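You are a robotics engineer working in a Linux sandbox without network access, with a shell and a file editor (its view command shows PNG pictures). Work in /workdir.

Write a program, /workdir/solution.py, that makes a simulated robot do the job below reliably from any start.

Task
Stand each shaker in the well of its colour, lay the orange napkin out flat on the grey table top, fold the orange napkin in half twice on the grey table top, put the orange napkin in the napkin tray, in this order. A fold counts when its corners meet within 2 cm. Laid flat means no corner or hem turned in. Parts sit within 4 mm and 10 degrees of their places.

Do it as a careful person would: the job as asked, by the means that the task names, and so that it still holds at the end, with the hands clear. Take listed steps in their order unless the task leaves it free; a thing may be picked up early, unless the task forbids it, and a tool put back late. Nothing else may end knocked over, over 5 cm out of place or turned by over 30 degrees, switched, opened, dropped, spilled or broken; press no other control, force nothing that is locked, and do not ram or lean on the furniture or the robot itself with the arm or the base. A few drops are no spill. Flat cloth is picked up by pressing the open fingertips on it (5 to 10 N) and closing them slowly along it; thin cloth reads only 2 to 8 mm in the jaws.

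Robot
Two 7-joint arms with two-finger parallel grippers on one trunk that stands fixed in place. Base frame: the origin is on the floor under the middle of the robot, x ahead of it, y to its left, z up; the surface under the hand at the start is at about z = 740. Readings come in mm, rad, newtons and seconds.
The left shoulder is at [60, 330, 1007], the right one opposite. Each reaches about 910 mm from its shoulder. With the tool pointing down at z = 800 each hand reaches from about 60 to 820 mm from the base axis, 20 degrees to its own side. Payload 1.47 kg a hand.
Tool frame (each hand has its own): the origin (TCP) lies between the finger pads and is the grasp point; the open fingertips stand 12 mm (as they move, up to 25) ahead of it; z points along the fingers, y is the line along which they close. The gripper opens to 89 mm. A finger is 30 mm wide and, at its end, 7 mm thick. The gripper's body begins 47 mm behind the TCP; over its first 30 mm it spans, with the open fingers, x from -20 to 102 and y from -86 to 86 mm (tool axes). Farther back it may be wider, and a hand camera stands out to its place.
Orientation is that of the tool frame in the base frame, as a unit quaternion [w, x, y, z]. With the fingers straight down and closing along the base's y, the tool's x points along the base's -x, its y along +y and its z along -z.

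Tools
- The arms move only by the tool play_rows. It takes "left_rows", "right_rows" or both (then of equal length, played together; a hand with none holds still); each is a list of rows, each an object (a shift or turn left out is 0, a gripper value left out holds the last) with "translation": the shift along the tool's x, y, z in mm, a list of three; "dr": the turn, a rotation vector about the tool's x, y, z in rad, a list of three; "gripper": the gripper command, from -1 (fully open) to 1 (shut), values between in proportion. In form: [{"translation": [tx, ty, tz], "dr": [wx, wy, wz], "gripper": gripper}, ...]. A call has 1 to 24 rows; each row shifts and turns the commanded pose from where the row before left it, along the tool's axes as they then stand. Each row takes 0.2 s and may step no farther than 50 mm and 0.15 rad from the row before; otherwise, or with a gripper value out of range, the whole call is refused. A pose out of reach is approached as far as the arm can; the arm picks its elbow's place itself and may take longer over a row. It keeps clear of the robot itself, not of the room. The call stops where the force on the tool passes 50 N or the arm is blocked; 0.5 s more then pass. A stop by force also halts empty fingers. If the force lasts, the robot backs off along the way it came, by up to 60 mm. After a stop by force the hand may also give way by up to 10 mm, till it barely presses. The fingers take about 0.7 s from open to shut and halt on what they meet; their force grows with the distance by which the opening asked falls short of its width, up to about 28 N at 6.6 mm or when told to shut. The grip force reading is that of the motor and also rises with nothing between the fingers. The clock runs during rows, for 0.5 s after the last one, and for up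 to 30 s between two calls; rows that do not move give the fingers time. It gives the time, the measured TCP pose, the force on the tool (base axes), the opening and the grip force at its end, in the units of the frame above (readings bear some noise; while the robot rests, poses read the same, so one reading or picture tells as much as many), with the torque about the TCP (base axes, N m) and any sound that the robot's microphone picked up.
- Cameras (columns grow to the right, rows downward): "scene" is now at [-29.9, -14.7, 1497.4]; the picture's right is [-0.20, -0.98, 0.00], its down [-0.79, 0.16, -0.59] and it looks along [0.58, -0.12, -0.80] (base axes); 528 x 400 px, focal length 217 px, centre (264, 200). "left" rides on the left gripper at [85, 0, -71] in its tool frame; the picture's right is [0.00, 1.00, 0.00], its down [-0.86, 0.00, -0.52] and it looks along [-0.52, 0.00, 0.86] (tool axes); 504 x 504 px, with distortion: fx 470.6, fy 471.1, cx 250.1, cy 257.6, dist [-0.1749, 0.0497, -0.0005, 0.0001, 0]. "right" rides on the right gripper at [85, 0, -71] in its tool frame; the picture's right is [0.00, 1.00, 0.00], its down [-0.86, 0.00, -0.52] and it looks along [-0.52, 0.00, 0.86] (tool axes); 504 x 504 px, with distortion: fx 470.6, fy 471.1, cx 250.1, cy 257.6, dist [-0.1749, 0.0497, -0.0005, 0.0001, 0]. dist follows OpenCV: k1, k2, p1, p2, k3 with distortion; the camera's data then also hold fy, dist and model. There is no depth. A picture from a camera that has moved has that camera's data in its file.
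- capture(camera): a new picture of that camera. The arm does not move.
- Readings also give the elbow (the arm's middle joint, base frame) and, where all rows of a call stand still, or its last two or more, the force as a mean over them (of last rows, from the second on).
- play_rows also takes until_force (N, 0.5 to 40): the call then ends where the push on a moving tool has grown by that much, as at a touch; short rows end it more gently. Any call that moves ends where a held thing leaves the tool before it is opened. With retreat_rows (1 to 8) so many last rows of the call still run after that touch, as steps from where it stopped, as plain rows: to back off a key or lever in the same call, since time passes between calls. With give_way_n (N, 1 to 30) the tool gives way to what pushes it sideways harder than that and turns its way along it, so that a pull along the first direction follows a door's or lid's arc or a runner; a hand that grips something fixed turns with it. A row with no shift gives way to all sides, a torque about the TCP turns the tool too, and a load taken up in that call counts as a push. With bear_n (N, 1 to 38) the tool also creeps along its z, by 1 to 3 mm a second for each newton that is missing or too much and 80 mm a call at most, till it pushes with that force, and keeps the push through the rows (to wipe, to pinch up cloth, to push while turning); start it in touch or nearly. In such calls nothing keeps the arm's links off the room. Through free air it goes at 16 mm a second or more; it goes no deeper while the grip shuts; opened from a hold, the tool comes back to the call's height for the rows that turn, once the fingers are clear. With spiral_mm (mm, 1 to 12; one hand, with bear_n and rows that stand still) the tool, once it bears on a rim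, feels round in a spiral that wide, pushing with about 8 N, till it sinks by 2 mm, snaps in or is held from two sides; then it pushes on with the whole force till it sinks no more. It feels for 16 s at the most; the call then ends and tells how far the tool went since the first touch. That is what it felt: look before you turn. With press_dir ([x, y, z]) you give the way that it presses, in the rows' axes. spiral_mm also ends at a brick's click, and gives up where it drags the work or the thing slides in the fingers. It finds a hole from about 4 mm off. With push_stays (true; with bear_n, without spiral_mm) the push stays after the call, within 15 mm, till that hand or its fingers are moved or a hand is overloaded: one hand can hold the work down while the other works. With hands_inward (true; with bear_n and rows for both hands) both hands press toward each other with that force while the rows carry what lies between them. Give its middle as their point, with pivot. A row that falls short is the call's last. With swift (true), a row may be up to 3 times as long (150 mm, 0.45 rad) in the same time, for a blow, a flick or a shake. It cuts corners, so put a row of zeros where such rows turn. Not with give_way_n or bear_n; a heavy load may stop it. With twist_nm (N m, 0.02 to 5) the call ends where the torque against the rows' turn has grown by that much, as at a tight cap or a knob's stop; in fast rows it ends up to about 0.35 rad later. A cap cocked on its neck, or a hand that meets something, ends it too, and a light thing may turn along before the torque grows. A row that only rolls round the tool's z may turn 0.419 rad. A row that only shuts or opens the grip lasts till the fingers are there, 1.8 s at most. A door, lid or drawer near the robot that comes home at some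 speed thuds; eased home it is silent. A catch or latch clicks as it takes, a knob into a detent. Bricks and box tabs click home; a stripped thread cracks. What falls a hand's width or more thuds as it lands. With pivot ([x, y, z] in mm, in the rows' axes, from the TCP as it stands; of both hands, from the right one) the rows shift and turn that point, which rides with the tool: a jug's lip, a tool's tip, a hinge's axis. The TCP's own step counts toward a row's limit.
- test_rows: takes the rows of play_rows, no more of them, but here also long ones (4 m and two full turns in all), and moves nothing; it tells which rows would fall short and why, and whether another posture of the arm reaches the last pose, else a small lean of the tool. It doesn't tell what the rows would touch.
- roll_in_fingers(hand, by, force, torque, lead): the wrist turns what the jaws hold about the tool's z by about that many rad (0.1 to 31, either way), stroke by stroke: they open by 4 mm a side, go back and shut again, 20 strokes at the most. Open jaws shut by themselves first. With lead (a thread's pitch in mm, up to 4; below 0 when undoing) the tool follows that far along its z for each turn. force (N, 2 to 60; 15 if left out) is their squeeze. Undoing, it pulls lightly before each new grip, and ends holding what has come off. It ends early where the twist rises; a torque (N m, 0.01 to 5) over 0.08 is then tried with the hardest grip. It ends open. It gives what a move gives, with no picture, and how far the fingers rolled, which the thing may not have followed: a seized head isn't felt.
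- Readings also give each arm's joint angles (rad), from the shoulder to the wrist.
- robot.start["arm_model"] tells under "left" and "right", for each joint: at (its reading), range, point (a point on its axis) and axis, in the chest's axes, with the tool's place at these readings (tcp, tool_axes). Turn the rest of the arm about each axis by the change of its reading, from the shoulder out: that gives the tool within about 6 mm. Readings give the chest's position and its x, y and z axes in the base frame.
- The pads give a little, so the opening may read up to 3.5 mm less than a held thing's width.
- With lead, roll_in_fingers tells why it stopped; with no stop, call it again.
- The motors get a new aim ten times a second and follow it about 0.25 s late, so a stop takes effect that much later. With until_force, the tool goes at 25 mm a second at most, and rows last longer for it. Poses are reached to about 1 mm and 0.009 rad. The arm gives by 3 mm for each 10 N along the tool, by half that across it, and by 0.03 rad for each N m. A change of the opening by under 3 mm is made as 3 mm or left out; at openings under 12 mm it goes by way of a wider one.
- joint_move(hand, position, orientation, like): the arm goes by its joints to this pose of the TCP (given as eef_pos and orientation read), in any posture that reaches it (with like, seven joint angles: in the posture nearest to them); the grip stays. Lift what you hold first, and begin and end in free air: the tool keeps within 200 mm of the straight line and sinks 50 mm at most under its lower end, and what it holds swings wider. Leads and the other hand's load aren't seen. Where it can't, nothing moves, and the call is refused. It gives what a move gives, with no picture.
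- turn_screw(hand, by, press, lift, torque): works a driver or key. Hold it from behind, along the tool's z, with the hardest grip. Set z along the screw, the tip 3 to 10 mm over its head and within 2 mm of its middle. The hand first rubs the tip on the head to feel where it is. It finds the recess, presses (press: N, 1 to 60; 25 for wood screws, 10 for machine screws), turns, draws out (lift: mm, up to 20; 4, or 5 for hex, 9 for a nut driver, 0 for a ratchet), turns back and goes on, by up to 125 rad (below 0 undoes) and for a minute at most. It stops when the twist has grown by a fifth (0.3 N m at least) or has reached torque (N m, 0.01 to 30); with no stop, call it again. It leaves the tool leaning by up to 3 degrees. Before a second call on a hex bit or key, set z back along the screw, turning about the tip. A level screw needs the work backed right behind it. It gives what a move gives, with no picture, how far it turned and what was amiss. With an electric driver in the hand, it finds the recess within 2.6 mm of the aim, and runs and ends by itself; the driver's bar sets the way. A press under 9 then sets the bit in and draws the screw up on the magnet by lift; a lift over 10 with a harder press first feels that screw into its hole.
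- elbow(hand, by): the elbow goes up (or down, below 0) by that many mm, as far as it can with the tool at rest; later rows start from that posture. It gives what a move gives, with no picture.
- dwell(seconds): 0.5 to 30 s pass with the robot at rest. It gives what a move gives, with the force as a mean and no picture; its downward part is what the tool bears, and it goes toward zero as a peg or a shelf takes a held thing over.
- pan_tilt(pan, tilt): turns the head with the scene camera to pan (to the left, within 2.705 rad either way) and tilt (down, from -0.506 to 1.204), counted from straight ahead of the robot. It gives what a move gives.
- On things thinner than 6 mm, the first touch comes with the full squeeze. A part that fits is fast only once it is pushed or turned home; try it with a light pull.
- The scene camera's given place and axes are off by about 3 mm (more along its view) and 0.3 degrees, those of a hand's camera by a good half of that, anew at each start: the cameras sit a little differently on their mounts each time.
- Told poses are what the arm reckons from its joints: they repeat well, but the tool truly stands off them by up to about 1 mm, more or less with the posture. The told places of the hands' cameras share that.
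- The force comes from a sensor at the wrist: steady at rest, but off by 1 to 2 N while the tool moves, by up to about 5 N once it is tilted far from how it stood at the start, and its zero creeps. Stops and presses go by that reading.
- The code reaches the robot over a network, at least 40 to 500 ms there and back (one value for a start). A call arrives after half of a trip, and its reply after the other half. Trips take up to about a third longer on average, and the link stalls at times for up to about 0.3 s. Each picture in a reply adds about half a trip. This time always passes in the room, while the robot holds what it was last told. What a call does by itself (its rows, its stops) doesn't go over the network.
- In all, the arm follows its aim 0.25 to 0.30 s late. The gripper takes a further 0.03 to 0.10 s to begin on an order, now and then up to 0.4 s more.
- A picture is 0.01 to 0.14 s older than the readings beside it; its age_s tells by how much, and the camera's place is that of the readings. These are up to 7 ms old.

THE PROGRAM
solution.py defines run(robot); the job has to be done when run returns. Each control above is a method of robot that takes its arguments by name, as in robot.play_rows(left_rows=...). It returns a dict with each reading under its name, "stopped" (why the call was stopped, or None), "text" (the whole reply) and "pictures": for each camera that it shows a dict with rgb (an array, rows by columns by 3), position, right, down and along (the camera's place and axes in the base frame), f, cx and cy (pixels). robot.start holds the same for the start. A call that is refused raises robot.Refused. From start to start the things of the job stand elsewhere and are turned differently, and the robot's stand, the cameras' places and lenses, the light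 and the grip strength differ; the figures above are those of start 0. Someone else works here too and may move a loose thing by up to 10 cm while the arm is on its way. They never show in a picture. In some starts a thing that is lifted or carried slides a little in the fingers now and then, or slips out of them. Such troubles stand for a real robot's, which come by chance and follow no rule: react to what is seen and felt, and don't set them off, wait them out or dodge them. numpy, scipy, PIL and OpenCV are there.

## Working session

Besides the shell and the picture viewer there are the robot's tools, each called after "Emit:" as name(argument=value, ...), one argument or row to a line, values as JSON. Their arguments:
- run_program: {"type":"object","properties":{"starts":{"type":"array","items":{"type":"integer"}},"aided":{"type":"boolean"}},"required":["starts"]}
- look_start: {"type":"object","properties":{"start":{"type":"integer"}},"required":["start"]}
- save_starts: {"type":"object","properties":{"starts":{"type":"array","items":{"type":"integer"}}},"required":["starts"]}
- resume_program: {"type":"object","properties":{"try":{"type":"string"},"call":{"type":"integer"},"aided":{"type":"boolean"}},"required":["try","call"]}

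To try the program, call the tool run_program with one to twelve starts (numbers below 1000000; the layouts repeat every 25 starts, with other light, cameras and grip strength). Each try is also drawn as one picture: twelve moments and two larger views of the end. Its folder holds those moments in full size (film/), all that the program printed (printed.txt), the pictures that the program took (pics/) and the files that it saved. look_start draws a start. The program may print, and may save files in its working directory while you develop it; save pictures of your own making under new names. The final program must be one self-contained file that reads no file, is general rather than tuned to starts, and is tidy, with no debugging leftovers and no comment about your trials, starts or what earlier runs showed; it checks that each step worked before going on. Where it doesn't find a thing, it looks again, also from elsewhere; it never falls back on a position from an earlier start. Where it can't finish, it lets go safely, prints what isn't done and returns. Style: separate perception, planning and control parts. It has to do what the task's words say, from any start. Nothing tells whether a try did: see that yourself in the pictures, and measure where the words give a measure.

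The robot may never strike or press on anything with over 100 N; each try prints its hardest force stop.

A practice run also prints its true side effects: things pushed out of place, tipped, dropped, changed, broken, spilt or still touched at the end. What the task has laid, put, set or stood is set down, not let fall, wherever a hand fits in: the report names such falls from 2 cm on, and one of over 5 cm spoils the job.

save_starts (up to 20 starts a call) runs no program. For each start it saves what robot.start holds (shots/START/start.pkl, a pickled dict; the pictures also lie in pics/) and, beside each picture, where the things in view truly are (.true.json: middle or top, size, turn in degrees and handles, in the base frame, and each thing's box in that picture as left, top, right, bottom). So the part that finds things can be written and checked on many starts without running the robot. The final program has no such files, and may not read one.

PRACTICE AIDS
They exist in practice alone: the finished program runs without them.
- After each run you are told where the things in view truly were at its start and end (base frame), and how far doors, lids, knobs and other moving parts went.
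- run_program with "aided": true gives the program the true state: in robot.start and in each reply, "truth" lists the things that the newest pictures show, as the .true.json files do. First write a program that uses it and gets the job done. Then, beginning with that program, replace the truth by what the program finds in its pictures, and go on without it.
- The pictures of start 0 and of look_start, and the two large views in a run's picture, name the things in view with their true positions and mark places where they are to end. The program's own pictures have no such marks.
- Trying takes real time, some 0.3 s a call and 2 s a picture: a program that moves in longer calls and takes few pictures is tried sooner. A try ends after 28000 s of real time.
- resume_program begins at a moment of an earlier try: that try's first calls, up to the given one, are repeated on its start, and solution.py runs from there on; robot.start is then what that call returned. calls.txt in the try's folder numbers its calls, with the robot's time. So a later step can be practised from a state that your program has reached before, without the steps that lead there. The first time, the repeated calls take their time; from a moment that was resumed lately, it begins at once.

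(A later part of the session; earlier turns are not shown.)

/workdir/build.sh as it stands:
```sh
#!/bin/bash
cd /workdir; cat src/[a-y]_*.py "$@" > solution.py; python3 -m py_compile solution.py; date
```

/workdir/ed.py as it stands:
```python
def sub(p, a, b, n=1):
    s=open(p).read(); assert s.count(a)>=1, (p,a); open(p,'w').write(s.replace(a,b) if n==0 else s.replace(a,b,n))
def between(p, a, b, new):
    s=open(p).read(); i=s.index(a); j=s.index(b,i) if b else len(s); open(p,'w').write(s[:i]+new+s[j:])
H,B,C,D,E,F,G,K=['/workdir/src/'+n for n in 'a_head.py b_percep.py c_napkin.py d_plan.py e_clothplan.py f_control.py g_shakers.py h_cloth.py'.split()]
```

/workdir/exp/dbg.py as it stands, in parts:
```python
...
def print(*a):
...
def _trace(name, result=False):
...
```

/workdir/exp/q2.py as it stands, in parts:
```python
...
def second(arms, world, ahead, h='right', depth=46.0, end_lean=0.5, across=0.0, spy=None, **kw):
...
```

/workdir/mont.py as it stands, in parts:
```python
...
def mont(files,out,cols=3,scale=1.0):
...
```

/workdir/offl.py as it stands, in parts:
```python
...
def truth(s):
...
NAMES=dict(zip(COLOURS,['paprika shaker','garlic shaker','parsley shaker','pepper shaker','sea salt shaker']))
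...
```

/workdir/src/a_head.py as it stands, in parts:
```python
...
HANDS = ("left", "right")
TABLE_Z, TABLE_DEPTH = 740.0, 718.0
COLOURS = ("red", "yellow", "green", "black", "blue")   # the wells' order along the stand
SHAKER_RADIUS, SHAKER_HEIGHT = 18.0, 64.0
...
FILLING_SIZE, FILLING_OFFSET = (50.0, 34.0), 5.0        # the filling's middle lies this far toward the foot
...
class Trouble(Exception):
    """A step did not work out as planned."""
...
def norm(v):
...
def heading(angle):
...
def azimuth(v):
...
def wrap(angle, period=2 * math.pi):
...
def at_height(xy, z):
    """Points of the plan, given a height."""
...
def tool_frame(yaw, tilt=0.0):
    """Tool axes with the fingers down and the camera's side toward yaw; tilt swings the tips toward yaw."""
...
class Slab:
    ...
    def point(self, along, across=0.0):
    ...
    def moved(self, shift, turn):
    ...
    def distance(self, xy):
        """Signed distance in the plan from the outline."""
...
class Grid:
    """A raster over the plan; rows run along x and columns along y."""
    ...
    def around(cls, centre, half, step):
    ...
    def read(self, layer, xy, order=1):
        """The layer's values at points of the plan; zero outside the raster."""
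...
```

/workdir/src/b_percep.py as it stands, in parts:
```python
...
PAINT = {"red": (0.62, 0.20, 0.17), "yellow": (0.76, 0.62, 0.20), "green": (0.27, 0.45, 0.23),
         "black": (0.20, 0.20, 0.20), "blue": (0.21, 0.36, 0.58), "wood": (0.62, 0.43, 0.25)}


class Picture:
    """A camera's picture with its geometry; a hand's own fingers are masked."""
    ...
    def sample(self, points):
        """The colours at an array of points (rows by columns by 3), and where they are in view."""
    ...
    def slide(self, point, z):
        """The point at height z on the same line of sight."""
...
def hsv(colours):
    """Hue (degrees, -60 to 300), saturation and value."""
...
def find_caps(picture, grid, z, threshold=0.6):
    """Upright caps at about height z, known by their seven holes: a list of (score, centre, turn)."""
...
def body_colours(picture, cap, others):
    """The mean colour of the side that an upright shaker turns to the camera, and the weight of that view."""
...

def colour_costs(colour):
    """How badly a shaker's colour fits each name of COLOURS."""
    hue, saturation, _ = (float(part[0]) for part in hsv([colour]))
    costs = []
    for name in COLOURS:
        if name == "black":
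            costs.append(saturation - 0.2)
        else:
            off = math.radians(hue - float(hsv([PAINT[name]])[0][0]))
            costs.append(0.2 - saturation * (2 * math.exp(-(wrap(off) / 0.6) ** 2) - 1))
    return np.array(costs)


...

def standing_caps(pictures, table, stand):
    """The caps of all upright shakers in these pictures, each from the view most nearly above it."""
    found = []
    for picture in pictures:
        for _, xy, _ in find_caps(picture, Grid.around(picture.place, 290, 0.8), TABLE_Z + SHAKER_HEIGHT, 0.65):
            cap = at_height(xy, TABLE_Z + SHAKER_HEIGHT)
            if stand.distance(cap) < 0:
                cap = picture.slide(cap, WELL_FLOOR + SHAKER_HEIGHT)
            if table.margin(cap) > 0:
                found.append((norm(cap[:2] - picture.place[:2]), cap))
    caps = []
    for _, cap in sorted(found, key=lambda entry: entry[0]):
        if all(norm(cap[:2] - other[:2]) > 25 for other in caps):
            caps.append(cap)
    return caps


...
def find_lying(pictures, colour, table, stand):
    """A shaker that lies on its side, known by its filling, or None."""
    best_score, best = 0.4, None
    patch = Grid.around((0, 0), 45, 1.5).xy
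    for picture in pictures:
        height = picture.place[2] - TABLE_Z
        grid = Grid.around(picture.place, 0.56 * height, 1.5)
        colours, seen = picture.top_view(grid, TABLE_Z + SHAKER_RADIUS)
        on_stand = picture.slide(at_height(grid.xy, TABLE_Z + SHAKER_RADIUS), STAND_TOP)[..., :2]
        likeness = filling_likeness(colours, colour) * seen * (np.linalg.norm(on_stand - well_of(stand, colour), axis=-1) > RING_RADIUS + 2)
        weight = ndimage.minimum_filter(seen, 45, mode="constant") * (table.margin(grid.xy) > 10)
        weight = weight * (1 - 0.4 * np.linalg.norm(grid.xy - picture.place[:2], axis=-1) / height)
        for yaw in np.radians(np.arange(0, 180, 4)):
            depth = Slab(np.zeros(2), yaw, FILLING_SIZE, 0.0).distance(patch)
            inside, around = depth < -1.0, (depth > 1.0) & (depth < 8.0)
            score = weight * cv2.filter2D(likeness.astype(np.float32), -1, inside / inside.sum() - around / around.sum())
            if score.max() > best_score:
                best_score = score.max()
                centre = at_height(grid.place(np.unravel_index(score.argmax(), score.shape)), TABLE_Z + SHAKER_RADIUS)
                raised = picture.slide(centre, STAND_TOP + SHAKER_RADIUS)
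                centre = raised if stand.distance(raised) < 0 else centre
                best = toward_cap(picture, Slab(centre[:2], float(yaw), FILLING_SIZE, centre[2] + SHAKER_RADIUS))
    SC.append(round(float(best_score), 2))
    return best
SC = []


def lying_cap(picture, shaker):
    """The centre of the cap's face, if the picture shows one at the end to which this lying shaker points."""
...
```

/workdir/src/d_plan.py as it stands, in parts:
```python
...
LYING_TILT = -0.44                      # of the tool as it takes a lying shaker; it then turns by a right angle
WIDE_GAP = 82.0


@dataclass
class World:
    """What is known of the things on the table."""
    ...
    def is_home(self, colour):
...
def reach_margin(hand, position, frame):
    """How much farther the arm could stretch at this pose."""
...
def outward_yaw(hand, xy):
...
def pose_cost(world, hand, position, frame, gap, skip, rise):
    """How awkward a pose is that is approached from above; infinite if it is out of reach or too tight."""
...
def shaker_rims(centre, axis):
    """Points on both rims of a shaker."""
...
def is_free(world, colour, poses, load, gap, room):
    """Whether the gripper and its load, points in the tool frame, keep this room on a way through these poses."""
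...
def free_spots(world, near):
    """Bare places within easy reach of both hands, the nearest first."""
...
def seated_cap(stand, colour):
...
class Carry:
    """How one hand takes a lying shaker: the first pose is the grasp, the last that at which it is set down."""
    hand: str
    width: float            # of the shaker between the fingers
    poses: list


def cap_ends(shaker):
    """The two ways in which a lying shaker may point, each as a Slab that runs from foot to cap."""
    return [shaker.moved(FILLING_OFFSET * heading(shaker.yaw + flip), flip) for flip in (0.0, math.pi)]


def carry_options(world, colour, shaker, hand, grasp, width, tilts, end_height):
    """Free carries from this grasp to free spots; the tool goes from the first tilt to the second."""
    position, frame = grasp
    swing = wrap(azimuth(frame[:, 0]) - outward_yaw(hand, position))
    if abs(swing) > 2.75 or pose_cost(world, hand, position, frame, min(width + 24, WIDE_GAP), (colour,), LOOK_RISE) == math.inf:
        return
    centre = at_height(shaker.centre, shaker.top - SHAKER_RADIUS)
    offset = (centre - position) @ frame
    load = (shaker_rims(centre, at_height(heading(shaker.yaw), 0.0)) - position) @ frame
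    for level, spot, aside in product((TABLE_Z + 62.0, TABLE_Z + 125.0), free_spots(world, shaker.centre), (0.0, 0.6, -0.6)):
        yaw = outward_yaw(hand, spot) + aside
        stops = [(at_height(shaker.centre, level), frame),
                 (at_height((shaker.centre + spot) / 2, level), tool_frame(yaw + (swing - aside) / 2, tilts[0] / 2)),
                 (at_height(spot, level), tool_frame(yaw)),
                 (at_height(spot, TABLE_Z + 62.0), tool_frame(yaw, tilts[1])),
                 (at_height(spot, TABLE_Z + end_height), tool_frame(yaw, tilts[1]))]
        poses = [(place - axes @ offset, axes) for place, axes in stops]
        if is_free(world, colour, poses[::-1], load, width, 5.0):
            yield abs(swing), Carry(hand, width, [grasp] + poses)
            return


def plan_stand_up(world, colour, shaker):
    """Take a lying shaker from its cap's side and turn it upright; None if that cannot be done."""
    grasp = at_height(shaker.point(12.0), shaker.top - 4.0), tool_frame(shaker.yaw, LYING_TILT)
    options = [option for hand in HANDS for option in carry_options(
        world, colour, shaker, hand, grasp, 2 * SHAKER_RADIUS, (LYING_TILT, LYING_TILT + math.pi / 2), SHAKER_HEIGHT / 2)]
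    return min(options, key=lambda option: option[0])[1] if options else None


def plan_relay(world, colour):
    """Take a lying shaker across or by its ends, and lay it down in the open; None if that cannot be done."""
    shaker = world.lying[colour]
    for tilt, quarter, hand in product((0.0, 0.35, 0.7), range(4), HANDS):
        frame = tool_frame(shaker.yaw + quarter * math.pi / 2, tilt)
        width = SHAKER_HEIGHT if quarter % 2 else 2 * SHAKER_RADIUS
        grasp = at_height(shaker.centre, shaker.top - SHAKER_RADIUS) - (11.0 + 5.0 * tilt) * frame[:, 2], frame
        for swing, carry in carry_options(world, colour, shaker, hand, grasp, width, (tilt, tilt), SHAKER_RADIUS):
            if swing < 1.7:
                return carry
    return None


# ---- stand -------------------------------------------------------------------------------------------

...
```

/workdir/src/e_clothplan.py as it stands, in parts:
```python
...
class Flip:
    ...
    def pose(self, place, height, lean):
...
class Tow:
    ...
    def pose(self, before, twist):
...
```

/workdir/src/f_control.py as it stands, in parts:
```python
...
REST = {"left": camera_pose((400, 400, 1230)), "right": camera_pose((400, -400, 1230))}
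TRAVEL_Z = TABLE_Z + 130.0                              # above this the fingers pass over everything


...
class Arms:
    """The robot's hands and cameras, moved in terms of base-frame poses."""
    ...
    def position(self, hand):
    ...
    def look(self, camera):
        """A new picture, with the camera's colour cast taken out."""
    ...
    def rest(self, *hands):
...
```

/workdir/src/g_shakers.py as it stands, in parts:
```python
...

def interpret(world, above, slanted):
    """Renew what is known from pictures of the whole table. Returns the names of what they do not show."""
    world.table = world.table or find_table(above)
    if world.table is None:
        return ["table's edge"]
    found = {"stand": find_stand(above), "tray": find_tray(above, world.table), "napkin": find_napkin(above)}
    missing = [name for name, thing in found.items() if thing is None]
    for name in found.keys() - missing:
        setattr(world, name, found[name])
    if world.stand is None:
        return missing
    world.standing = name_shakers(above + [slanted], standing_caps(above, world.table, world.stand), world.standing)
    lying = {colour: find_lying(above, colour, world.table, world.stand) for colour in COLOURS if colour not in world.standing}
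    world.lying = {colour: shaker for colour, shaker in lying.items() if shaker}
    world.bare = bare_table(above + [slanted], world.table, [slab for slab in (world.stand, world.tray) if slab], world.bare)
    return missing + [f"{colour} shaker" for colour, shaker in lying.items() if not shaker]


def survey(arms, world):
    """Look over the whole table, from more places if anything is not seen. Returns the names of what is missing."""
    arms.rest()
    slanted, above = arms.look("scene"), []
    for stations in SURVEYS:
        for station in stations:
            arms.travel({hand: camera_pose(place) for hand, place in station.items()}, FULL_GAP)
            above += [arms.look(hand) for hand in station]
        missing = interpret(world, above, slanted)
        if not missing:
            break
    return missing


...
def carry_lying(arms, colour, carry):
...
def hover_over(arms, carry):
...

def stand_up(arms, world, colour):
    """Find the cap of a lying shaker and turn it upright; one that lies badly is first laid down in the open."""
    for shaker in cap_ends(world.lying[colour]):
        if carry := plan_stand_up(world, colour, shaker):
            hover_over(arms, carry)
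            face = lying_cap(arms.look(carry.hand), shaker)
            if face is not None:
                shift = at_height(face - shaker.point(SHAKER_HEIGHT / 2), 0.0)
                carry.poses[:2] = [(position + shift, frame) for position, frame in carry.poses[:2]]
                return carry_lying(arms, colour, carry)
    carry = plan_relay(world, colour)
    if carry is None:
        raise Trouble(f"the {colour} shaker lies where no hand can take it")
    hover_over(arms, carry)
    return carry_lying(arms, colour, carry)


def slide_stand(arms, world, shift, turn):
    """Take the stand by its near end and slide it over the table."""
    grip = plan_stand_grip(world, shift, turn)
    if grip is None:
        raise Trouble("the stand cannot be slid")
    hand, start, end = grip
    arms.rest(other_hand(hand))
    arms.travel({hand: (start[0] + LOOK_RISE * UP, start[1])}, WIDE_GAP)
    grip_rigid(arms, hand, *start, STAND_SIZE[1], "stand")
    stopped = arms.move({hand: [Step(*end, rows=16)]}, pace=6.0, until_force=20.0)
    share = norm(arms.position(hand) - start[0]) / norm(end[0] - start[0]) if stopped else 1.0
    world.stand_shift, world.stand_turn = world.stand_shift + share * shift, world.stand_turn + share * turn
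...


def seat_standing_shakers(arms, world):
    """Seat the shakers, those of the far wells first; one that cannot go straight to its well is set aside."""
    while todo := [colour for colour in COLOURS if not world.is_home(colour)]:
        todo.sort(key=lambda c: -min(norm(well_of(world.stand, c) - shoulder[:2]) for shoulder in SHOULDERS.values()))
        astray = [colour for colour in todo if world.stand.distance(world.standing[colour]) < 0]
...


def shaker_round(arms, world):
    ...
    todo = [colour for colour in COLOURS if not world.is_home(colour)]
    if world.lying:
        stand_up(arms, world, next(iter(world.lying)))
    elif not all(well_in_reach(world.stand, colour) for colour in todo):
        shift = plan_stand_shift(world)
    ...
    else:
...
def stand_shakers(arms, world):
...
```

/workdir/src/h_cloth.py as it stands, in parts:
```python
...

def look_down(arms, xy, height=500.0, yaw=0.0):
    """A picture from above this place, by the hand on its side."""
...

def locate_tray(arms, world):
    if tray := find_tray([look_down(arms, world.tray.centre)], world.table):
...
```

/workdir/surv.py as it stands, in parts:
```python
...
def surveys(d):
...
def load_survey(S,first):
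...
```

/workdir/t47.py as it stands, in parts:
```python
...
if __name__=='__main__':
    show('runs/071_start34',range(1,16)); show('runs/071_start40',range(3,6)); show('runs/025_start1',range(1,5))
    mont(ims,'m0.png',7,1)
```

```bash
cd /workdir && cp -r src src_bak10 && python3 - <<'EOF'
from ed import *
sub(B,'''    SC.append(round(float(best_score), 2))
    return best
SC = []
''','''    return best
''')
between(D,'def cap_ends(shaker):','def carry_options','')
sub(D,'def carry_options(world, colour, shaker, hand, grasp, width, tilts, end_height):\n    """Free carries from this grasp to free spots; the tool goes from the first tilt to the second."""',
 'def plan_lying_carry(world, colour, shaker, hand, grasp, width, tilts, end_height):\n    """A free carry from this grasp to a free spot, or None; the tool goes from the first tilt to the second."""')
between(D,'    position, frame = grasp\n    swing','# ---- stand ---','''    position, frame = grasp
    swing = wrap(azimuth(frame[:, 0]) - outward_yaw(hand, position))
    cost = pose_cost(world, hand, position, frame, min(width + 24, WIDE_GAP), (colour,), TRAVEL_Z - position[2])
    if abs(swing) > 2.6 or cost == math.inf or reach_margin(hand, position, frame) < 30.0:
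        return None
    centre = at_height(shaker.centre, shaker.top - SHAKER_RADIUS)
    offset = (centre - position) @ frame
    load = (shaker_rims(centre, at_height(heading(shaker.yaw), 0.0)) - position) @ frame
    for level, spot, aside in product((TABLE_Z + 62.0, TABLE_Z + 125.0), free_spots(world, EASY_SPOT)[:12], (0.0, 0.6, -0.6)):
        yaw = outward_yaw(hand, spot) + aside
        stops = [(at_height(shaker.centre, level), frame),
                 (at_height((shaker.centre + spot) / 2, level), tool_frame(yaw + (swing - aside) / 2, tilts[0] / 2)),
                 (at_height(spot, level), tool_frame(yaw)),
                 (at_height(spot, TABLE_Z + 62.0), tool_frame(yaw, tilts[1])),
                 (at_height(spot, TABLE_Z + end_height), tool_frame(yaw, tilts[1]))]
        poses = [(place - axes @ offset, axes) for place, axes in stops]
        if is_free(world, colour, poses[::-1], load, width, 5.0):
            return Carry(cost, hand, width, [grasp] + poses)
    return None


def cheapest(carries):
    return min(filter(None, carries), key=lambda carry: carry.cost, default=None)


def plan_stand_up(world, colour, shaker):
    """Take a lying shaker from its cap's side and turn it upright; None if that cannot be done."""
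    grasp = at_height(shaker.point(12.0), shaker.top - 4.0), tool_frame(shaker.yaw, LYING_TILT)
    return cheapest(plan_lying_carry(world, colour, shaker, hand, grasp, 2 * SHAKER_RADIUS,
                                     (LYING_TILT, LYING_TILT + math.pi / 2), SHAKER_HEIGHT / 2) for hand in HANDS)


def plan_relay(world, colour):
    """Take a lying shaker across or by its ends, and lay it down in the open; None if that cannot be done."""
    shaker, carries = world.lying[colour], []
    for tilt, quarter, hand in product((0.0, 0.35, 0.7), range(4), HANDS):
        frame = tool_frame(shaker.yaw + quarter * math.pi / 2, tilt)
        width = SHAKER_HEIGHT if quarter % 2 else 2 * SHAKER_RADIUS
        grasp = at_height(shaker.centre, shaker.top - SHAKER_RADIUS) - (11.0 + 5.0 * tilt) * frame[:, 2], frame
        if carry := plan_lying_carry(world, colour, shaker, hand, grasp, width, (tilt, tilt), SHAKER_RADIUS):
            carries.append(replace(carry, cost=carry.cost + 2.0 * tilt + quarter % 2 + world.chance.uniform(0.0, 1.0)))
    return cheapest(carries)


''')
sub(D,'''    """How one hand takes a lying shaker: the first pose is the grasp, the last that at which it is set down."""
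''','''    """How one hand takes a lying shaker: the first pose is the grasp, the last that at which it is set down."""
    cost: float
''')
sub(D,'WIDE_GAP = 82.0\n','WIDE_GAP = 82.0\nEASY_SPOT = np.array([500.0, 0.0])      # either hand can work here at any yaw\nTRAVEL_Z = TABLE_Z + 130.0              # above this the fingers pass over everything\n')
sub(F,'TRAVEL_Z = TABLE_Z + 130.0                              # above this the fingers pass over everything\n','')
between(G,'def stand_up(arms','def slide_stand','''def stand_up(arms, world, colour):
    """Turn a lying shaker upright once its cap has been seen; one that lies badly is first laid down in the open."""
    shaker = find_lying([look_down(arms, world.lying[colour].centre, 300.0)], colour, world.table, world.stand)
    if shaker is None:
        raise Trouble(f"the {colour} shaker is not where it lay")
    world.lying[colour] = shaker
    for end in (shaker, shaker.moved(-2 * FILLING_OFFSET * heading(shaker.yaw), math.pi)):
        carry = plan_stand_up(world, colour, end)
        if carry is None:
            break
        hover_over(arms, carry)
        face = lying_cap(arms.look(carry.hand), end)
        if face is not None:
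            shift = at_height(face - end.point(SHAKER_HEIGHT / 2), 0.0)
            carry.poses[:2] = [(position + shift, frame) for position, frame in carry.poses[:2]]
            return carry_lying(arms, colour, carry)
    carry = plan_relay(world, colour)
    if carry is None:
        raise Trouble(f"the {colour} shaker lies where no hand can take it")
    hover_over(arms, carry)
    return carry_lying(arms, colour, carry)


''')
sub(G,'''        if not missing:
            break
    return missing
''','''        if not missing and not world.lying:
            break
    return missing
''')
sub(G,'''    if world.lying:
        stand_up(arms, world, next(iter(world.lying)))
''','''    if fallen := next((colour for colour in world.lying if plan_relay(world, colour)), None):
        stand_up(arms, world, fallen)
''')
sub(G,'''    while todo := [colour for colour in COLOURS if not world.is_home(colour)]:
''','''    while todo := [colour for colour in world.standing if not world.is_home(colour)]:
''')
# move look_down to the shared part
s=open(K).read(); i=s.index('def look_down'); j=s.index('def locate_tray'); ld=s[i:j]; open(K,'w').write(s[:i]+s[j:])
sub(G,'def interpret(world',ld+'def interpret(world')
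EOF
cat > exp/r2.py <<'EOF'
_take1 = Arms._take
def _take(self, reply):
    r = _take1(self, reply)
    if 'short' in reply.get('text', ''):
        for h in HANDS:
            if h + ' hand out' in reply['text']: print('      ', h, np.round(self.readings[h + '_joint angles'], 2).tolist(), self.position(h), 'z', np.round(self.pose(h)[1][:, 2], 2).tolist(), 'margin %.0f' % reach_margin(h, *self.pose(h)))
    return r
Arms._take = _take
for _f in 'find_lying lying_cap'.split(): _trace(_f, True)
def _tp(name):
    f = globals()[name]
    def g(*a):
        r = f(*a); print('=', name, r and (round(r.cost, 1), r.hand, r.width, r.poses[0][0], r.poses[-1][0])); return r
    globals()[name] = g
_tp('plan_relay'); _tp('plan_stand_up')
_run0 = run
def run(robot):
    try:
        arms, world = Arms(robot), World()
        if robot.start['t'] < 1:
            for hand in HANDS:
                with suppress(Trouble): arms.swing(hand, *REST[hand])
        stand_shakers(arms, world)
        arms.rest()
    except BaseException as t:
        print('TROUBLE', traceback.format_exc()[-700:])
EOF
sed -i 's/^CAP = .*/CAP = 400/' exp/dbg.py; ./build.sh exp/dbg.py exp/r2.py; grep -n "joint" runs/071_start43/calls.txt | head
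```

```text
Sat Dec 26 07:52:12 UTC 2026
1:1 3.2 s joint_move
2:2 6.6 s joint_move
56:56 126.5 s joint_move
59:59 132.4 s joint_move
167:167 317.6 s joint_move
170:170 321.1 s joint_move
```

Emit:
resume_program(
  try="071_start34",
  call=37,
  aided=true,
)

```text
start 34: the program ran to its end; ended at 469 s after 210 calls; force stops 0; side effects: none; picture: runs/072_start34/film.png
truly, at the start (base frame, mm): cruet stand middle [649.0, -193.0, 751.0], turned -6.0 degrees; paprika shaker middle [706.0, -105.0, 772.0], turned -100.0 degrees; garlic shaker middle [508.0, -56.0, 772.0], turned 15.0 degrees; parsley shaker middle [557.0, 16.0, 772.0], turned -12.0 degrees; pepper shaker middle [802.0, -61.0, 772.0], turned 115.0 degrees; sea salt shaker middle [625.0, 29.0, 772.0], turned 90.0 degrees; orange napkin middle [382.0, -374.0, 754.0], its own corners [[335.0, -281.0, 741.0], [318.0, -434.0, 744.0], [413.0, -469.0, 741.0], [411.0, -260.0, 741.0]], 37% lying open; grey table top top [580.0, 175.0, 740.0], turned 90.0 degrees; napkin tray top [630.0, -361.0, 745.0], turned -88.0 degrees; napkin tray middle [630.0, -361.0, 752.0], turned -88.0 degrees; teal t-shirt middle [491.0, 310.0, 742.0], its own corners (two of the hem, then the upper outer ends) [[259.0, 144.0, 742.0], [259.0, 477.0, 742.0], [606.0, 563.0, 743.0], [606.0, 58.0, 743.0]], the middle of its top edge [694.0, 310.0, 742.0], 100% lying open; thumb nut middle [595.0, -715.0, 748.0], turned 90.0 degrees
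truly, at the end (base frame, mm): cruet stand middle [649.0, -193.0, 751.0], turned -6.0 degrees; paprika shaker middle [706.0, -105.0, 772.0], turned -100.0 degrees; garlic shaker middle [508.0, -56.0, 772.0], turned 15.0 degrees; parsley shaker middle [557.0, 16.0, 772.0], turned -12.0 degrees; pepper shaker middle [828.0, -102.0, 758.0], turned -148.0 degrees; sea salt shaker middle [762.0, -206.0, 780.0], turned 68.0 degrees; orange napkin middle [382.0, -374.0, 754.0], its own corners [[335.0, -281.0, 741.0], [318.0, -434.0, 744.0], [413.0, -469.0, 741.0], [411.0, -260.0, 741.0]], 37% lying open; grey table top top [580.0, 175.0, 740.0], turned 90.0 degrees; napkin tray top [630.0, -361.0, 745.0], turned -88.0 degrees; teal t-shirt middle [491.0, 310.0, 742.0], its own corners (two of the hem, then the upper outer ends) [[259.0, 144.0, 742.0], [259.0, 477.0, 742.0], [606.0, 563.0, 743.0], [606.0, 58.0, 743.0]], the middle of its top edge [694.0, 310.0, 742.0], 100% lying open
```

```bash
cd /workdir; cut -c1-260 runs/072_start34/log.txt | head -50; ls runs/072_start34/pics | head -60 | tr '\n' ' '
```

```text
  66.0 > stand_shakers call 0 []
  72.0 = find_tray Slab(centre=array([ 628., -358.]), yaw=0.0, size=(196.0, 196.0), top=764.0)
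  72.0 = find_lying None
  82.2 = find_tray Slab(centre=array([ 628., -358.]), yaw=0.0, size=(196.0, 196.0), top=764.0)
  82.2 = find_lying None
  82.2 = survey ['green shaker']
  82.2 Trying again: not in view: green shaker
  99.2 = find_tray Slab(centre=array([ 628., -358.]), yaw=0.0, size=(196.0, 196.0), top=764.0)
  99.2 = find_lying None
 110.7 = find_tray Slab(centre=array([ 628., -358.]), yaw=0.0, size=(196.0, 196.0), top=764.0)
 110.7 = find_lying None
 110.7 = survey ['green shaker']
 110.7 Trying again: not in view: green shaker
 129.5 = find_tray Slab(centre=array([ 628., -358.]), yaw=0.0, size=(196.0, 196.0), top=764.0)
 129.5 = find_lying None
 140.6 = find_tray Slab(centre=array([ 628., -358.]), yaw=0.0, size=(196.0, 196.0), top=764.0)
 140.6 = find_lying None
 140.6 = survey ['green shaker']
 140.6 Trying again: not in view: green shaker
 160.5 = find_tray Slab(centre=array([ 628., -358.]), yaw=0.0, size=(196.0, 196.0), top=764.0)
 160.5 = find_lying None
 170.7 = find_tray Slab(centre=array([ 628., -358.]), yaw=0.0, size=(196.0, 196.0), top=764.0)
 170.7 = find_lying None
 170.7 = survey ['green shaker']
 170.7 Trying again: not in view: green shaker
 188.8 = find_tray Slab(centre=array([ 628., -358.]), yaw=0.0, size=(196.0, 196.0), top=764.0)
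 188.8 = find_lying None
 199.3 = find_tray Slab(centre=array([ 628., -358.]), yaw=0.0, size=(196.0, 196.0), top=764.0)
 199.3 = find_lying None
 199.3 = survey ['green shaker']
 199.3 Trying again: not in view: green shaker
 217.9 = find_tray Slab(centre=array([ 628., -358.]), yaw=0.0, size=(196.0, 196.0), top=764.0)
 217.9 = find_lying None
 229.4 = find_tray Slab(centre=array([ 628., -358.]), yaw=0.0, size=(196.0, 196.0), top=764.0)
 229.4 = find_lying None
 229.4 = survey ['green shaker']
 229.4 Trying again: not in view: green shaker
 249.6 = find_tray Slab(centre=array([ 628., -358.]), yaw=0.0, size=(196.0, 196.0), top=764.0)
 249.6 = find_lying None
 259.8 = find_tray Slab(centre=array([ 628., -358.]), yaw=0.0, size=(196.0, 196.0), top=764.0)
 259.8 = find_lying None
 259.8 = survey ['green shaker']
 259.8 Trying again: not in view: green shaker
 277.9 = find_tray Slab(centre=array([ 629., -358.]), yaw=0.0, size=(196.0, 196.0), top=764.0)
 277.9 = find_lying None
 287.2 = find_tray Slab(centre=array([ 629., -358.]), yaw=0.0, size=(196.0, 196.0), top=764.0)
 287.2 = find_lying None
 287.2 = survey ['green shaker']
 287.2 Trying again: not in view: green shaker
 303.5 = find_tray Slab(centre=array([ 629., -358.]), yaw=0.0, size=(196.0, 196.0), top=764.0)
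049_scene.json 049_scene.png 051_left.json 051_left.png 052_right.json 052_right.png 055_left.json 055_left.png 056_right.json 056_right.png 059_left.json 059_left.png 060_right.json 060_right.png 062_left.json 062_left.png 063_right.json 063_right.png 066_scene.json 066_scene.png 068_left.json 068_left.png 069_right.json 069_right.png 072_left.json 072_left.png 073_right.json 073_right.png 076_left.json 076_left.png 077_right.json 077_right.png 079_left.json 079_left.png 080_right.json 080_right.png 083_scene.json 083_scene.png 085_left.json 085_left.png 086_right.json 086_right.png 088_left.json 088_left.png 089_right.json 089_right.png 092_left.json 092_left.png 093_right.json 093_right.png 095_left.json 095_left.png 096_right.json 096_right.png 099_scene.json 099_scene.png 101_left.json 101_left.png 102_right.json 102_right.png 
```

```bash
cd /workdir && cat > t48.py <<'EOF'
from surv import *
from mont import mont
import sys
d='runs/072_start34'; S=surveys(d); ps=load_survey(S[0],S[0]); w=World(); print(interpret(w,ps[1:],ps[0]), w.standing, w.lying)
caps=standing_caps(ps[1:],w.table,w.stand)
np.set_printoptions(precision=2)
for i,cap in enumerate(caps):
    print(cap)
    for p in ps[1:]+ps[:1]:
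        c,wt=body_colours(p,cap,caps[:i]+caps[i+1:])
        if wt: print('   ',c,round(wt,2),[round(float(x[0]),2) for x in hsv([c])],colour_costs(c))
mont([cv2.imread(f) for f in S[0][1:]],'m0.png',2,1)
EOF
python3 t48.py
```

```text
['green shaker'] {'blue': array([ 762.6, -204.1,  812. ]), 'black': array([555.3,  16.7, 804. ]), 'yellow': array([507. , -56.1, 804. ]), 'red': array([ 705.1, -105.2,  804. ])} {}
[ 762.57 -204.07  812.  ]
    [0.25 0.28 0.38] 0.08 [224.59, 0.35, 0.38] [ 0.55  0.55  0.55  0.15 -0.11]
    [0.11 0.15 0.23] 0.59 [218.44, 0.54, 0.23] [ 0.74  0.74  0.74  0.34 -0.34]
[555.25  16.65 804.  ]
    [0.42 0.44 0.4 ] 0.12 [88.03, 0.09, 0.44] [ 0.29  0.25  0.17 -0.11  0.29]
    [0.44 0.46 0.44] 0.14 [121.38, 0.05, 0.46] [ 0.25  0.25  0.16 -0.15  0.25]
    [0.19 0.24 0.19] 0.42 [115.19, 0.23, 0.24] [ 0.43  0.42 -0.02  0.03  0.43]
[507.03 -56.07 804.  ]
    [0.6  0.54 0.39] 0.15 [41.01, 0.35, 0.6] [ 0.33 -0.14  0.54  0.15  0.55]
    [0.64 0.55 0.37] 0.25 [40.87, 0.42, 0.64] [ 0.35 -0.2   0.6   0.22  0.62]
    [0.52 0.45 0.34] 0.25 [37.78, 0.35, 0.52] [ 0.28 -0.12  0.54  0.15  0.55]
    [0.39 0.33 0.21] 0.38 [39.09, 0.46, 0.39] [ 0.34 -0.24  0.65  0.26  0.66]
[ 705.05 -105.23  804.  ]
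    [0.52 0.27 0.25] 0.38 [4.36, 0.52, 0.52] [-0.32  0.46  0.72  0.32  0.72]
    [0.48 0.27 0.26] 0.37 [3.23, 0.46, 0.48] [-0.26  0.45  0.66  0.26  0.66]
    [0.45 0.34 0.33] 0.18 [5.47, 0.26, 0.45] [-0.06  0.32  0.46  0.06  0.46]
    [0.51 0.39 0.39] 0.18 [2.36, 0.25, 0.51] [-0.05  0.34  0.45  0.05  0.45]
    [0.31 0.15 0.14] 0.53 [4.94, 0.55, 0.31] [-0.35  0.47  0.75  0.35  0.75]
```

View /workdir/m0.png

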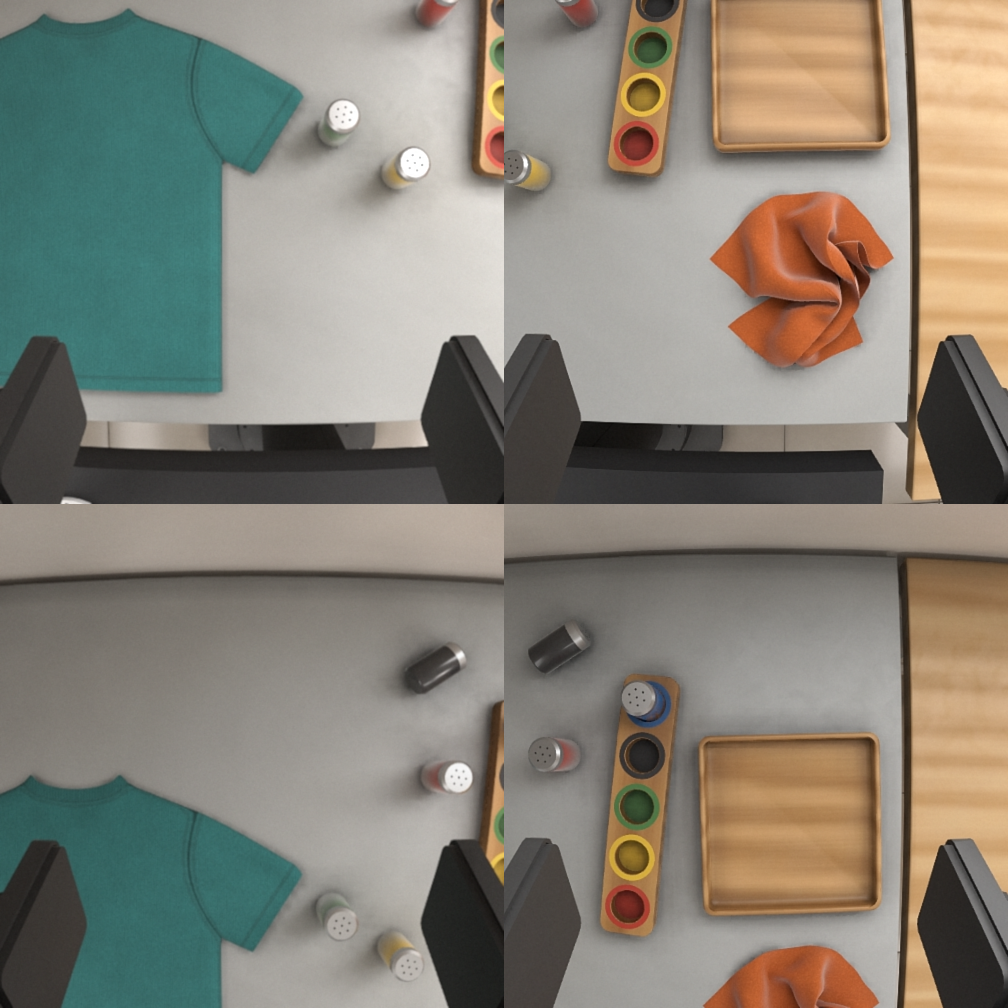

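```bash
cd /workdir && cat > t49.py <<'EOF'
from surv import *
import pickle
from multiprocessing import Pool
def one(d):
    s=int(d.split('start')[1]); S=surveys(d)
    if not S or int(S[0][0].split('/')[-1][:3])>12: return []
    ps=load_survey(S[0],S[0]); T=truth(s); out=[]
    caps=[np.array(T[NAMES[c]]['centre'][:2]+[804.]) for c in COLOURS if NAMES[c] in T]
    if len(caps)<5: return []
    for i,cap in enumerate(caps):
        out.append((s,COLOURS[i],[body_colours(p,cap,caps[:i]+caps[i+1:]) for p in ps[1:]+ps[:1]]))
    return out
if __name__=='__main__':
    ds={}
    for d in sorted(glob.glob('runs/*')):
        if glob.glob(d+'/pics/00[1-9]_scene.png'): ds[int(d.split('start')[1])]=d
    with Pool(4) as p: R=sum(p.map(one,list(ds.values())),[])
    pickle.dump(R,open('colours.pkl','wb'))
    np.set_printoptions(precision=2)
    for c in COLOURS:
        rows=[]
        for s,cc,v in R:
            if cc==c:
                m=sum(np.log(a)*w for a,w in v)/sum(w for a,w in v); m-=m.mean(); rows.append(m)
        rows=np.array(rows); print(c,len(rows),'mean',rows.mean(0),'min',rows.min(0),'max',rows.max(0))
EOF
time python3 t49.py
```

```text
red 33 mean [ 0.39 -0.16 -0.23] min [ 0.26 -0.23 -0.38] max [ 0.62 -0.11 -0.15]
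yellow 33 mean [ 0.27  0.1  -0.37] min [ 0.2   0.07 -0.52] max [ 0.36  0.17 -0.26]
green 33 mean [-0.05  0.15 -0.1 ] min [-0.11  0.07 -0.17] max [-0.01  0.24 -0.05]
black 33 mean [ 0.02  0.   -0.02] min [-0.01 -0.02 -0.06] max [0.05 0.01 0.01]
blue 33 mean [-0.18 -0.02  0.2 ] min [-0.24 -0.03  0.17] max [-0.15  0.01  0.26]
real	0m2.061s
user	0m3.341s
sys	0m0.461s
```

```bash
cd /workdir && python3 - <<'EOF'
from ed import *
between(B,'def colour_costs','def standing_caps','''def colour_costs(views):
    """How badly the weighted colours in which a shaker shows fit each name of COLOURS; its glass may wash them out."""
    tint = sum(weight * np.log(colour + 1e-3) for colour, weight in views) / (sum(weight for _, weight in views) + 1e-3)
    tint, typical = tint - tint.mean(), np.array([FILLING_TINTS[name] for name in COLOURS])
    strengths = np.clip(typical @ tint / (typical ** 2).sum(1), 0.5, 1.7)
    return np.linalg.norm(tint - strengths[:, None] * typical, axis=1)


def name_shakers(pictures, caps, known):
    """Give the caps their colours' names; known tells where each colour has last stood."""
    costs = np.zeros((len(caps), len(COLOURS)))
    for index, cap in enumerate(caps):
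        costs[index] = colour_costs([body_colours(picture, cap, caps[:index] + caps[index + 1:]) for picture in pictures])
        costs[index] -= [name in known and norm(known[name][:2] - cap[:2]) < 12.0 for name in COLOURS]
    return {COLOURS[k]: caps[i] for i, k in zip(*linear_sum_assignment(costs)) if costs[i, k] < 0.3}


''')
sub(B,'''"wood": (0.62, 0.43, 0.25)}
''','''"wood": (0.62, 0.43, 0.25)}
FILLING_TINTS = {"red": (0.39, -0.16, -0.23), "yellow": (0.27, 0.10, -0.37), "green": (-0.05, 0.15, -0.10),
                 "black": (0.02, 0.0, -0.02), "blue": (-0.18, -0.02, 0.20)}     # logarithms of the colours, less their mean
''')
EOF
python3 - <<'EOF'
import sys; sys.path.insert(0,'/workdir')
import os; os.chdir('/workdir')
from surv import *
import pickle
R=pickle.load(open('colours.pkl','rb')); m=[]
for s,c,v in R:
    k=colour_costs(v); i=COLOURS.index(c); m.append((round(np.delete(k,i).min()-k[i],3),round(k[i],3),s,c))
print(sorted(m)[:8], max(x[1] for x in m))
d='runs/072_start34'; S=surveys(d); ps=load_survey(S[0],S[0]); w=World(); t=time.time(); print(interpret(w,ps[1:],ps[0]), w.standing, w.lying, time.time()-t)
# naming without memory on late surveys
for d in ['runs/071_start43','runs/071_start40','runs/071_start37','runs/071_start45','runs/071_start48','runs/071_start26','runs/071_start33']:
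    S=surveys(d)
    for s in S[1:9]:
        ps=load_survey(s,S[0]); w=World(); miss=interpret(w,ps[1:],ps[0]); print(d[-2:],s[0][-13:-10],miss,[c[:3]+('' if w.is_home(c) else '*' if w.stand.distance(w.standing[c])>0 else '!!') for c in w.standing],list(w.lying))
EOF
```

```text
[(0.06, 0.022, 21, 'black'), (0.067, 0.037, 10, 'black'), (0.071, 0.01, 45, 'black'), (0.071, 0.012, 7, 'black'), (0.073, 0.016, 34, 'black'), (0.078, 0.008, 9, 'black'), (0.078, 0.01, 17, 'black'), (0.078, 0.011, 15, 'black')] 0.049
[] {'blue': array([ 762.6, -204.1,  812. ]), 'green': array([555.3,  16.7, 804. ]), 'yellow': array([507. , -56.1, 804. ]), 'red': array([ 705.1, -105.2,  804. ])} {'black': Slab(centre=array([827.6, -94.8]), yaw=5.305800926062762, size=(64.0, 36.0), top=776.0)} 3.314396381378174
43 025 [] ['bla*', 'gre*', 'yel*', 'red*', 'blu*'] []
43 064 [] ['bla*', 'gre*', 'yel*', 'red*', 'blu*'] []
43 148 [] ['bla*', 'yel*', 'red', 'gre', 'blu'] []
43 191 [] ['yel*', 'red', 'bla*', 'gre', 'blu'] []
43 237 [] ['yel*', 'red', 'gre', 'bla', 'blu'] []
43 257 [] ['yel*', 'red', 'gre', 'blu'] ['black']
43 277 [] ['yel*', 'red', 'gre', 'blu'] ['black']
43 303 [] ['yel', 'red', 'gre', 'blu'] ['black']
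40 046 [] ['red*', 'blu*', 'gre', 'yel*', 'bla*'] []
40 083 [] ['red*', 'blu*', 'gre', 'yel*', 'bla'] []
40 106 ['black shaker'] ['red*', 'blu*', 'gre', 'yel!!'] []
40 138 ['black shaker'] ['red*', 'blu*', 'gre', 'yel!!'] []
40 166 [] ['red*', 'blu*', 'gre', 'yel*', 'bla'] []
40 227 [] ['red', 'yel', 'gre', 'bla', 'blu'] []
40 242 [] ['red', 'yel', 'gre', 'bla', 'blu'] []
40 257 [] ['red', 'yel', 'gre', 'blu', 'bla'] []
37 106 ['red shaker', 'yellow shaker'] ['blu', 'bla', 'gre'] []
37 128 ['yellow shaker'] ['blu', 'bla', 'gre', 'red*'] []
37 155 ['red shaker', 'yellow shaker'] ['blu', 'bla', 'gre'] []
37 328 ['red shaker', 'yellow shaker'] ['blu', 'bla', 'gre'] []
45 106 [] ['blu', 'red', 'bla', 'gre'] ['yellow']
45 474 ['black shaker'] ['blu', 'red', 'gre'] ['yellow']
48 025 [] ['red*', 'gre*', 'blu*', 'bla*', 'yel*'] []
48 128 [] ['red', 'yel', 'gre', 'bla', 'blu'] []
48 153 ['yellow shaker', 'green shaker'] ['red', 'bla', 'blu'] []
26 112 ['red shaker', 'yellow shaker'] ['blu', 'bla', 'gre'] []
26 128 ['red shaker', 'yellow shaker'] ['blu', 'bla', 'gre'] []
26 144 ['red shaker', 'yellow shaker'] ['blu', 'bla', 'gre'] []
26 160 ['red shaker', 'yellow shaker'] ['blu', 'bla', 'gre'] []
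26 175 ['red shaker', 'yellow shaker'] ['blu', 'bla', 'gre'] []
26 190 ['red shaker', 'yellow shaker'] ['blu', 'bla', 'gre'] []
26 205 ['red shaker', 'yellow shaker'] ['blu', 'bla', 'gre'] []
26 220 ['red shaker', 'yellow shaker'] ['blu', 'bla', 'gre'] []
33 020 [] ['gre*', 'bla*', 'yel*', 'red*', 'blu*'] []
33 120 [] ['blu', 'red', 'bla', 'yel', 'gre'] []
```

```bash
cd /workdir && cat > t50.py <<'EOF'
from surv import *
from mont import mont
ims=[]
for d,k in [('runs/071_start43','257'),('runs/071_start37','106'),('runs/071_start45','106'),('runs/071_start45','474'),('runs/071_start48','153'),('runs/071_start26','112'),('runs/071_start40','106')]:
    S=surveys(d); s=[x for x in S if x[0][-13:-10]==k][0]
    ps=load_survey(s,S[0]); w=World(); miss=interpret(w,ps[1:],ps[0]); caps=standing_caps(ps[1:],w.table,w.stand)
    print(d,k,miss,len(caps),[(c[:3],np.round(v[:2]).tolist()) for c,v in w.lying.items()] if 0 else list(w.lying))
    for c in COLOURS:
        cap=seated_cap(w.stand,c)
        sc=[max([round(x[0],2) for x in find_caps(p,Grid.around(cap,22,0.8),cap[2],0.2)],default=0) for p in ps[1:]]
        sc2=[max([round(x[0],2) for x in find_caps(p,Grid.around(p.slide(cap,804),22,0.8),804,0.2)],default=0) for p in ps[1:]]
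        print('   ',c,sc,sc2)
    for p in ps[1:]:
        g=Grid((-40,-150),(40,150),0.8); pts=w.stand.point(g.xy[...,1:],g.xy[...,:1]); col,seen=p.sample(at_height(pts,812))
        ims.append((np.clip(col*seen[...,None],0,1)*255).astype(np.uint8)[...,::-1].copy())
mont(ims,'m0.png',4,1)
EOF
python3 t50.py
```

```text
runs/071_start43 257 [] 5 ['black']
    red [0, 0, 0.79, 0] [0, 0, 0.79, 0]
    yellow [0, 0, 0.26, 0] [0, 0, 0.26, 0]
    green [0, 0, 0.8, 0] [0, 0, 0.79, 0]
    black [0, 0, 0.78, 0] [0, 0, 0.77, 0]
    blue [0, 0, 0.86, 0] [0, 0, 0.85, 0]
runs/071_start37 106 ['red shaker', 'yellow shaker'] 5 []
    red [0.88, 0.75, 0.84, 0.83] [0.87, 0.76, 0.85, 0.83]
    yellow [0.88, 0.82, 0.42, 0.84] [0.88, 0.83, 0.42, 0.85]
    green [0, 0.78, 0, 0.89] [0, 0.79, 0, 0.89]
    black [0, 0.44, 0, 0.94] [0, 0.48, 0, 0.95]
    blue [0, 0.35, 0, 0.9] [0, 0.35, 0, 0.92]
runs/071_start45 106 [] 5 ['yellow']
    red [0, 0, 0.89, 0] [0, 0, 0.89, 0]
    yellow [0, 0, 0.83, 0] [0, 0, 0.84, 0]
    green [0, 0, 0.78, 0.86] [0, 0, 0.79, 0.85]
    black [0, 0, 0, 0.89] [0, 0, 0, 0.88]
    blue [0, 0, 0, 0.83] [0, 0, 0, 0.83]
runs/071_start45 474 ['black shaker'] 5 ['yellow']
    red [0, 0, 0.94, 0] [0, 0, 0.94, 0]
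    yellow [0, 0, 0.84, 0] [0, 0, 0.85, 0]
    green [0, 0, 0.87, 0.87] [0, 0, 0.88, 0.87]
    black [0, 0, 0, 0.91] [0, 0, 0, 0.91]
    blue [0, 0, 0, 0.86] [0, 0, 0, 0.85]
runs/071_start48 153 ['yellow shaker', 'green shaker'] 5 []
    red [0, 0, 0.95, 0] [0, 0, 0.95, 0]
    yellow [0, 0, 0.87, 0] [0, 0, 0.88, 0]
    green [0, 0, 0.83, 0] [0, 0, 0.85, 0]
    black [0, 0, 0.9, 0] [0, 0, 0.91, 0]
    blue [0, 0, 0.91, 0] [0, 0, 0.91, 0]
runs/071_start26 112 ['red shaker', 'yellow shaker'] 5 []
    red [0, 0, 0.8, 0.83] [0, 0, 0.82, 0.86]
    yellow [0, 0, 0.76, 0.45] [0, 0, 0.79, 0.45]
    green [0, 0, 0.79, 0] [0, 0, 0.82, 0]
    black [0, 0, 0.91, 0] [0, 0, 0.92, 0]
    blue [0, 0, 0.87, 0] [0, 0, 0.88, 0]
runs/071_start40 106 ['black shaker'] 4 []
    red [0, 0, 0.35, 0] [0, 0, 0.36, 0]
    yellow [0, 0, 0.22, 0] [0, 0, 0.22, 0]
    green [0, 0, 0.8, 0] [0, 0, 0.82, 0]
    black [0, 0, 0.75, 0.84] [0, 0, 0.77, 0.84]
    blue [0, 0, 0.35, 0.33] [0, 0, 0.35, 0.34]
```

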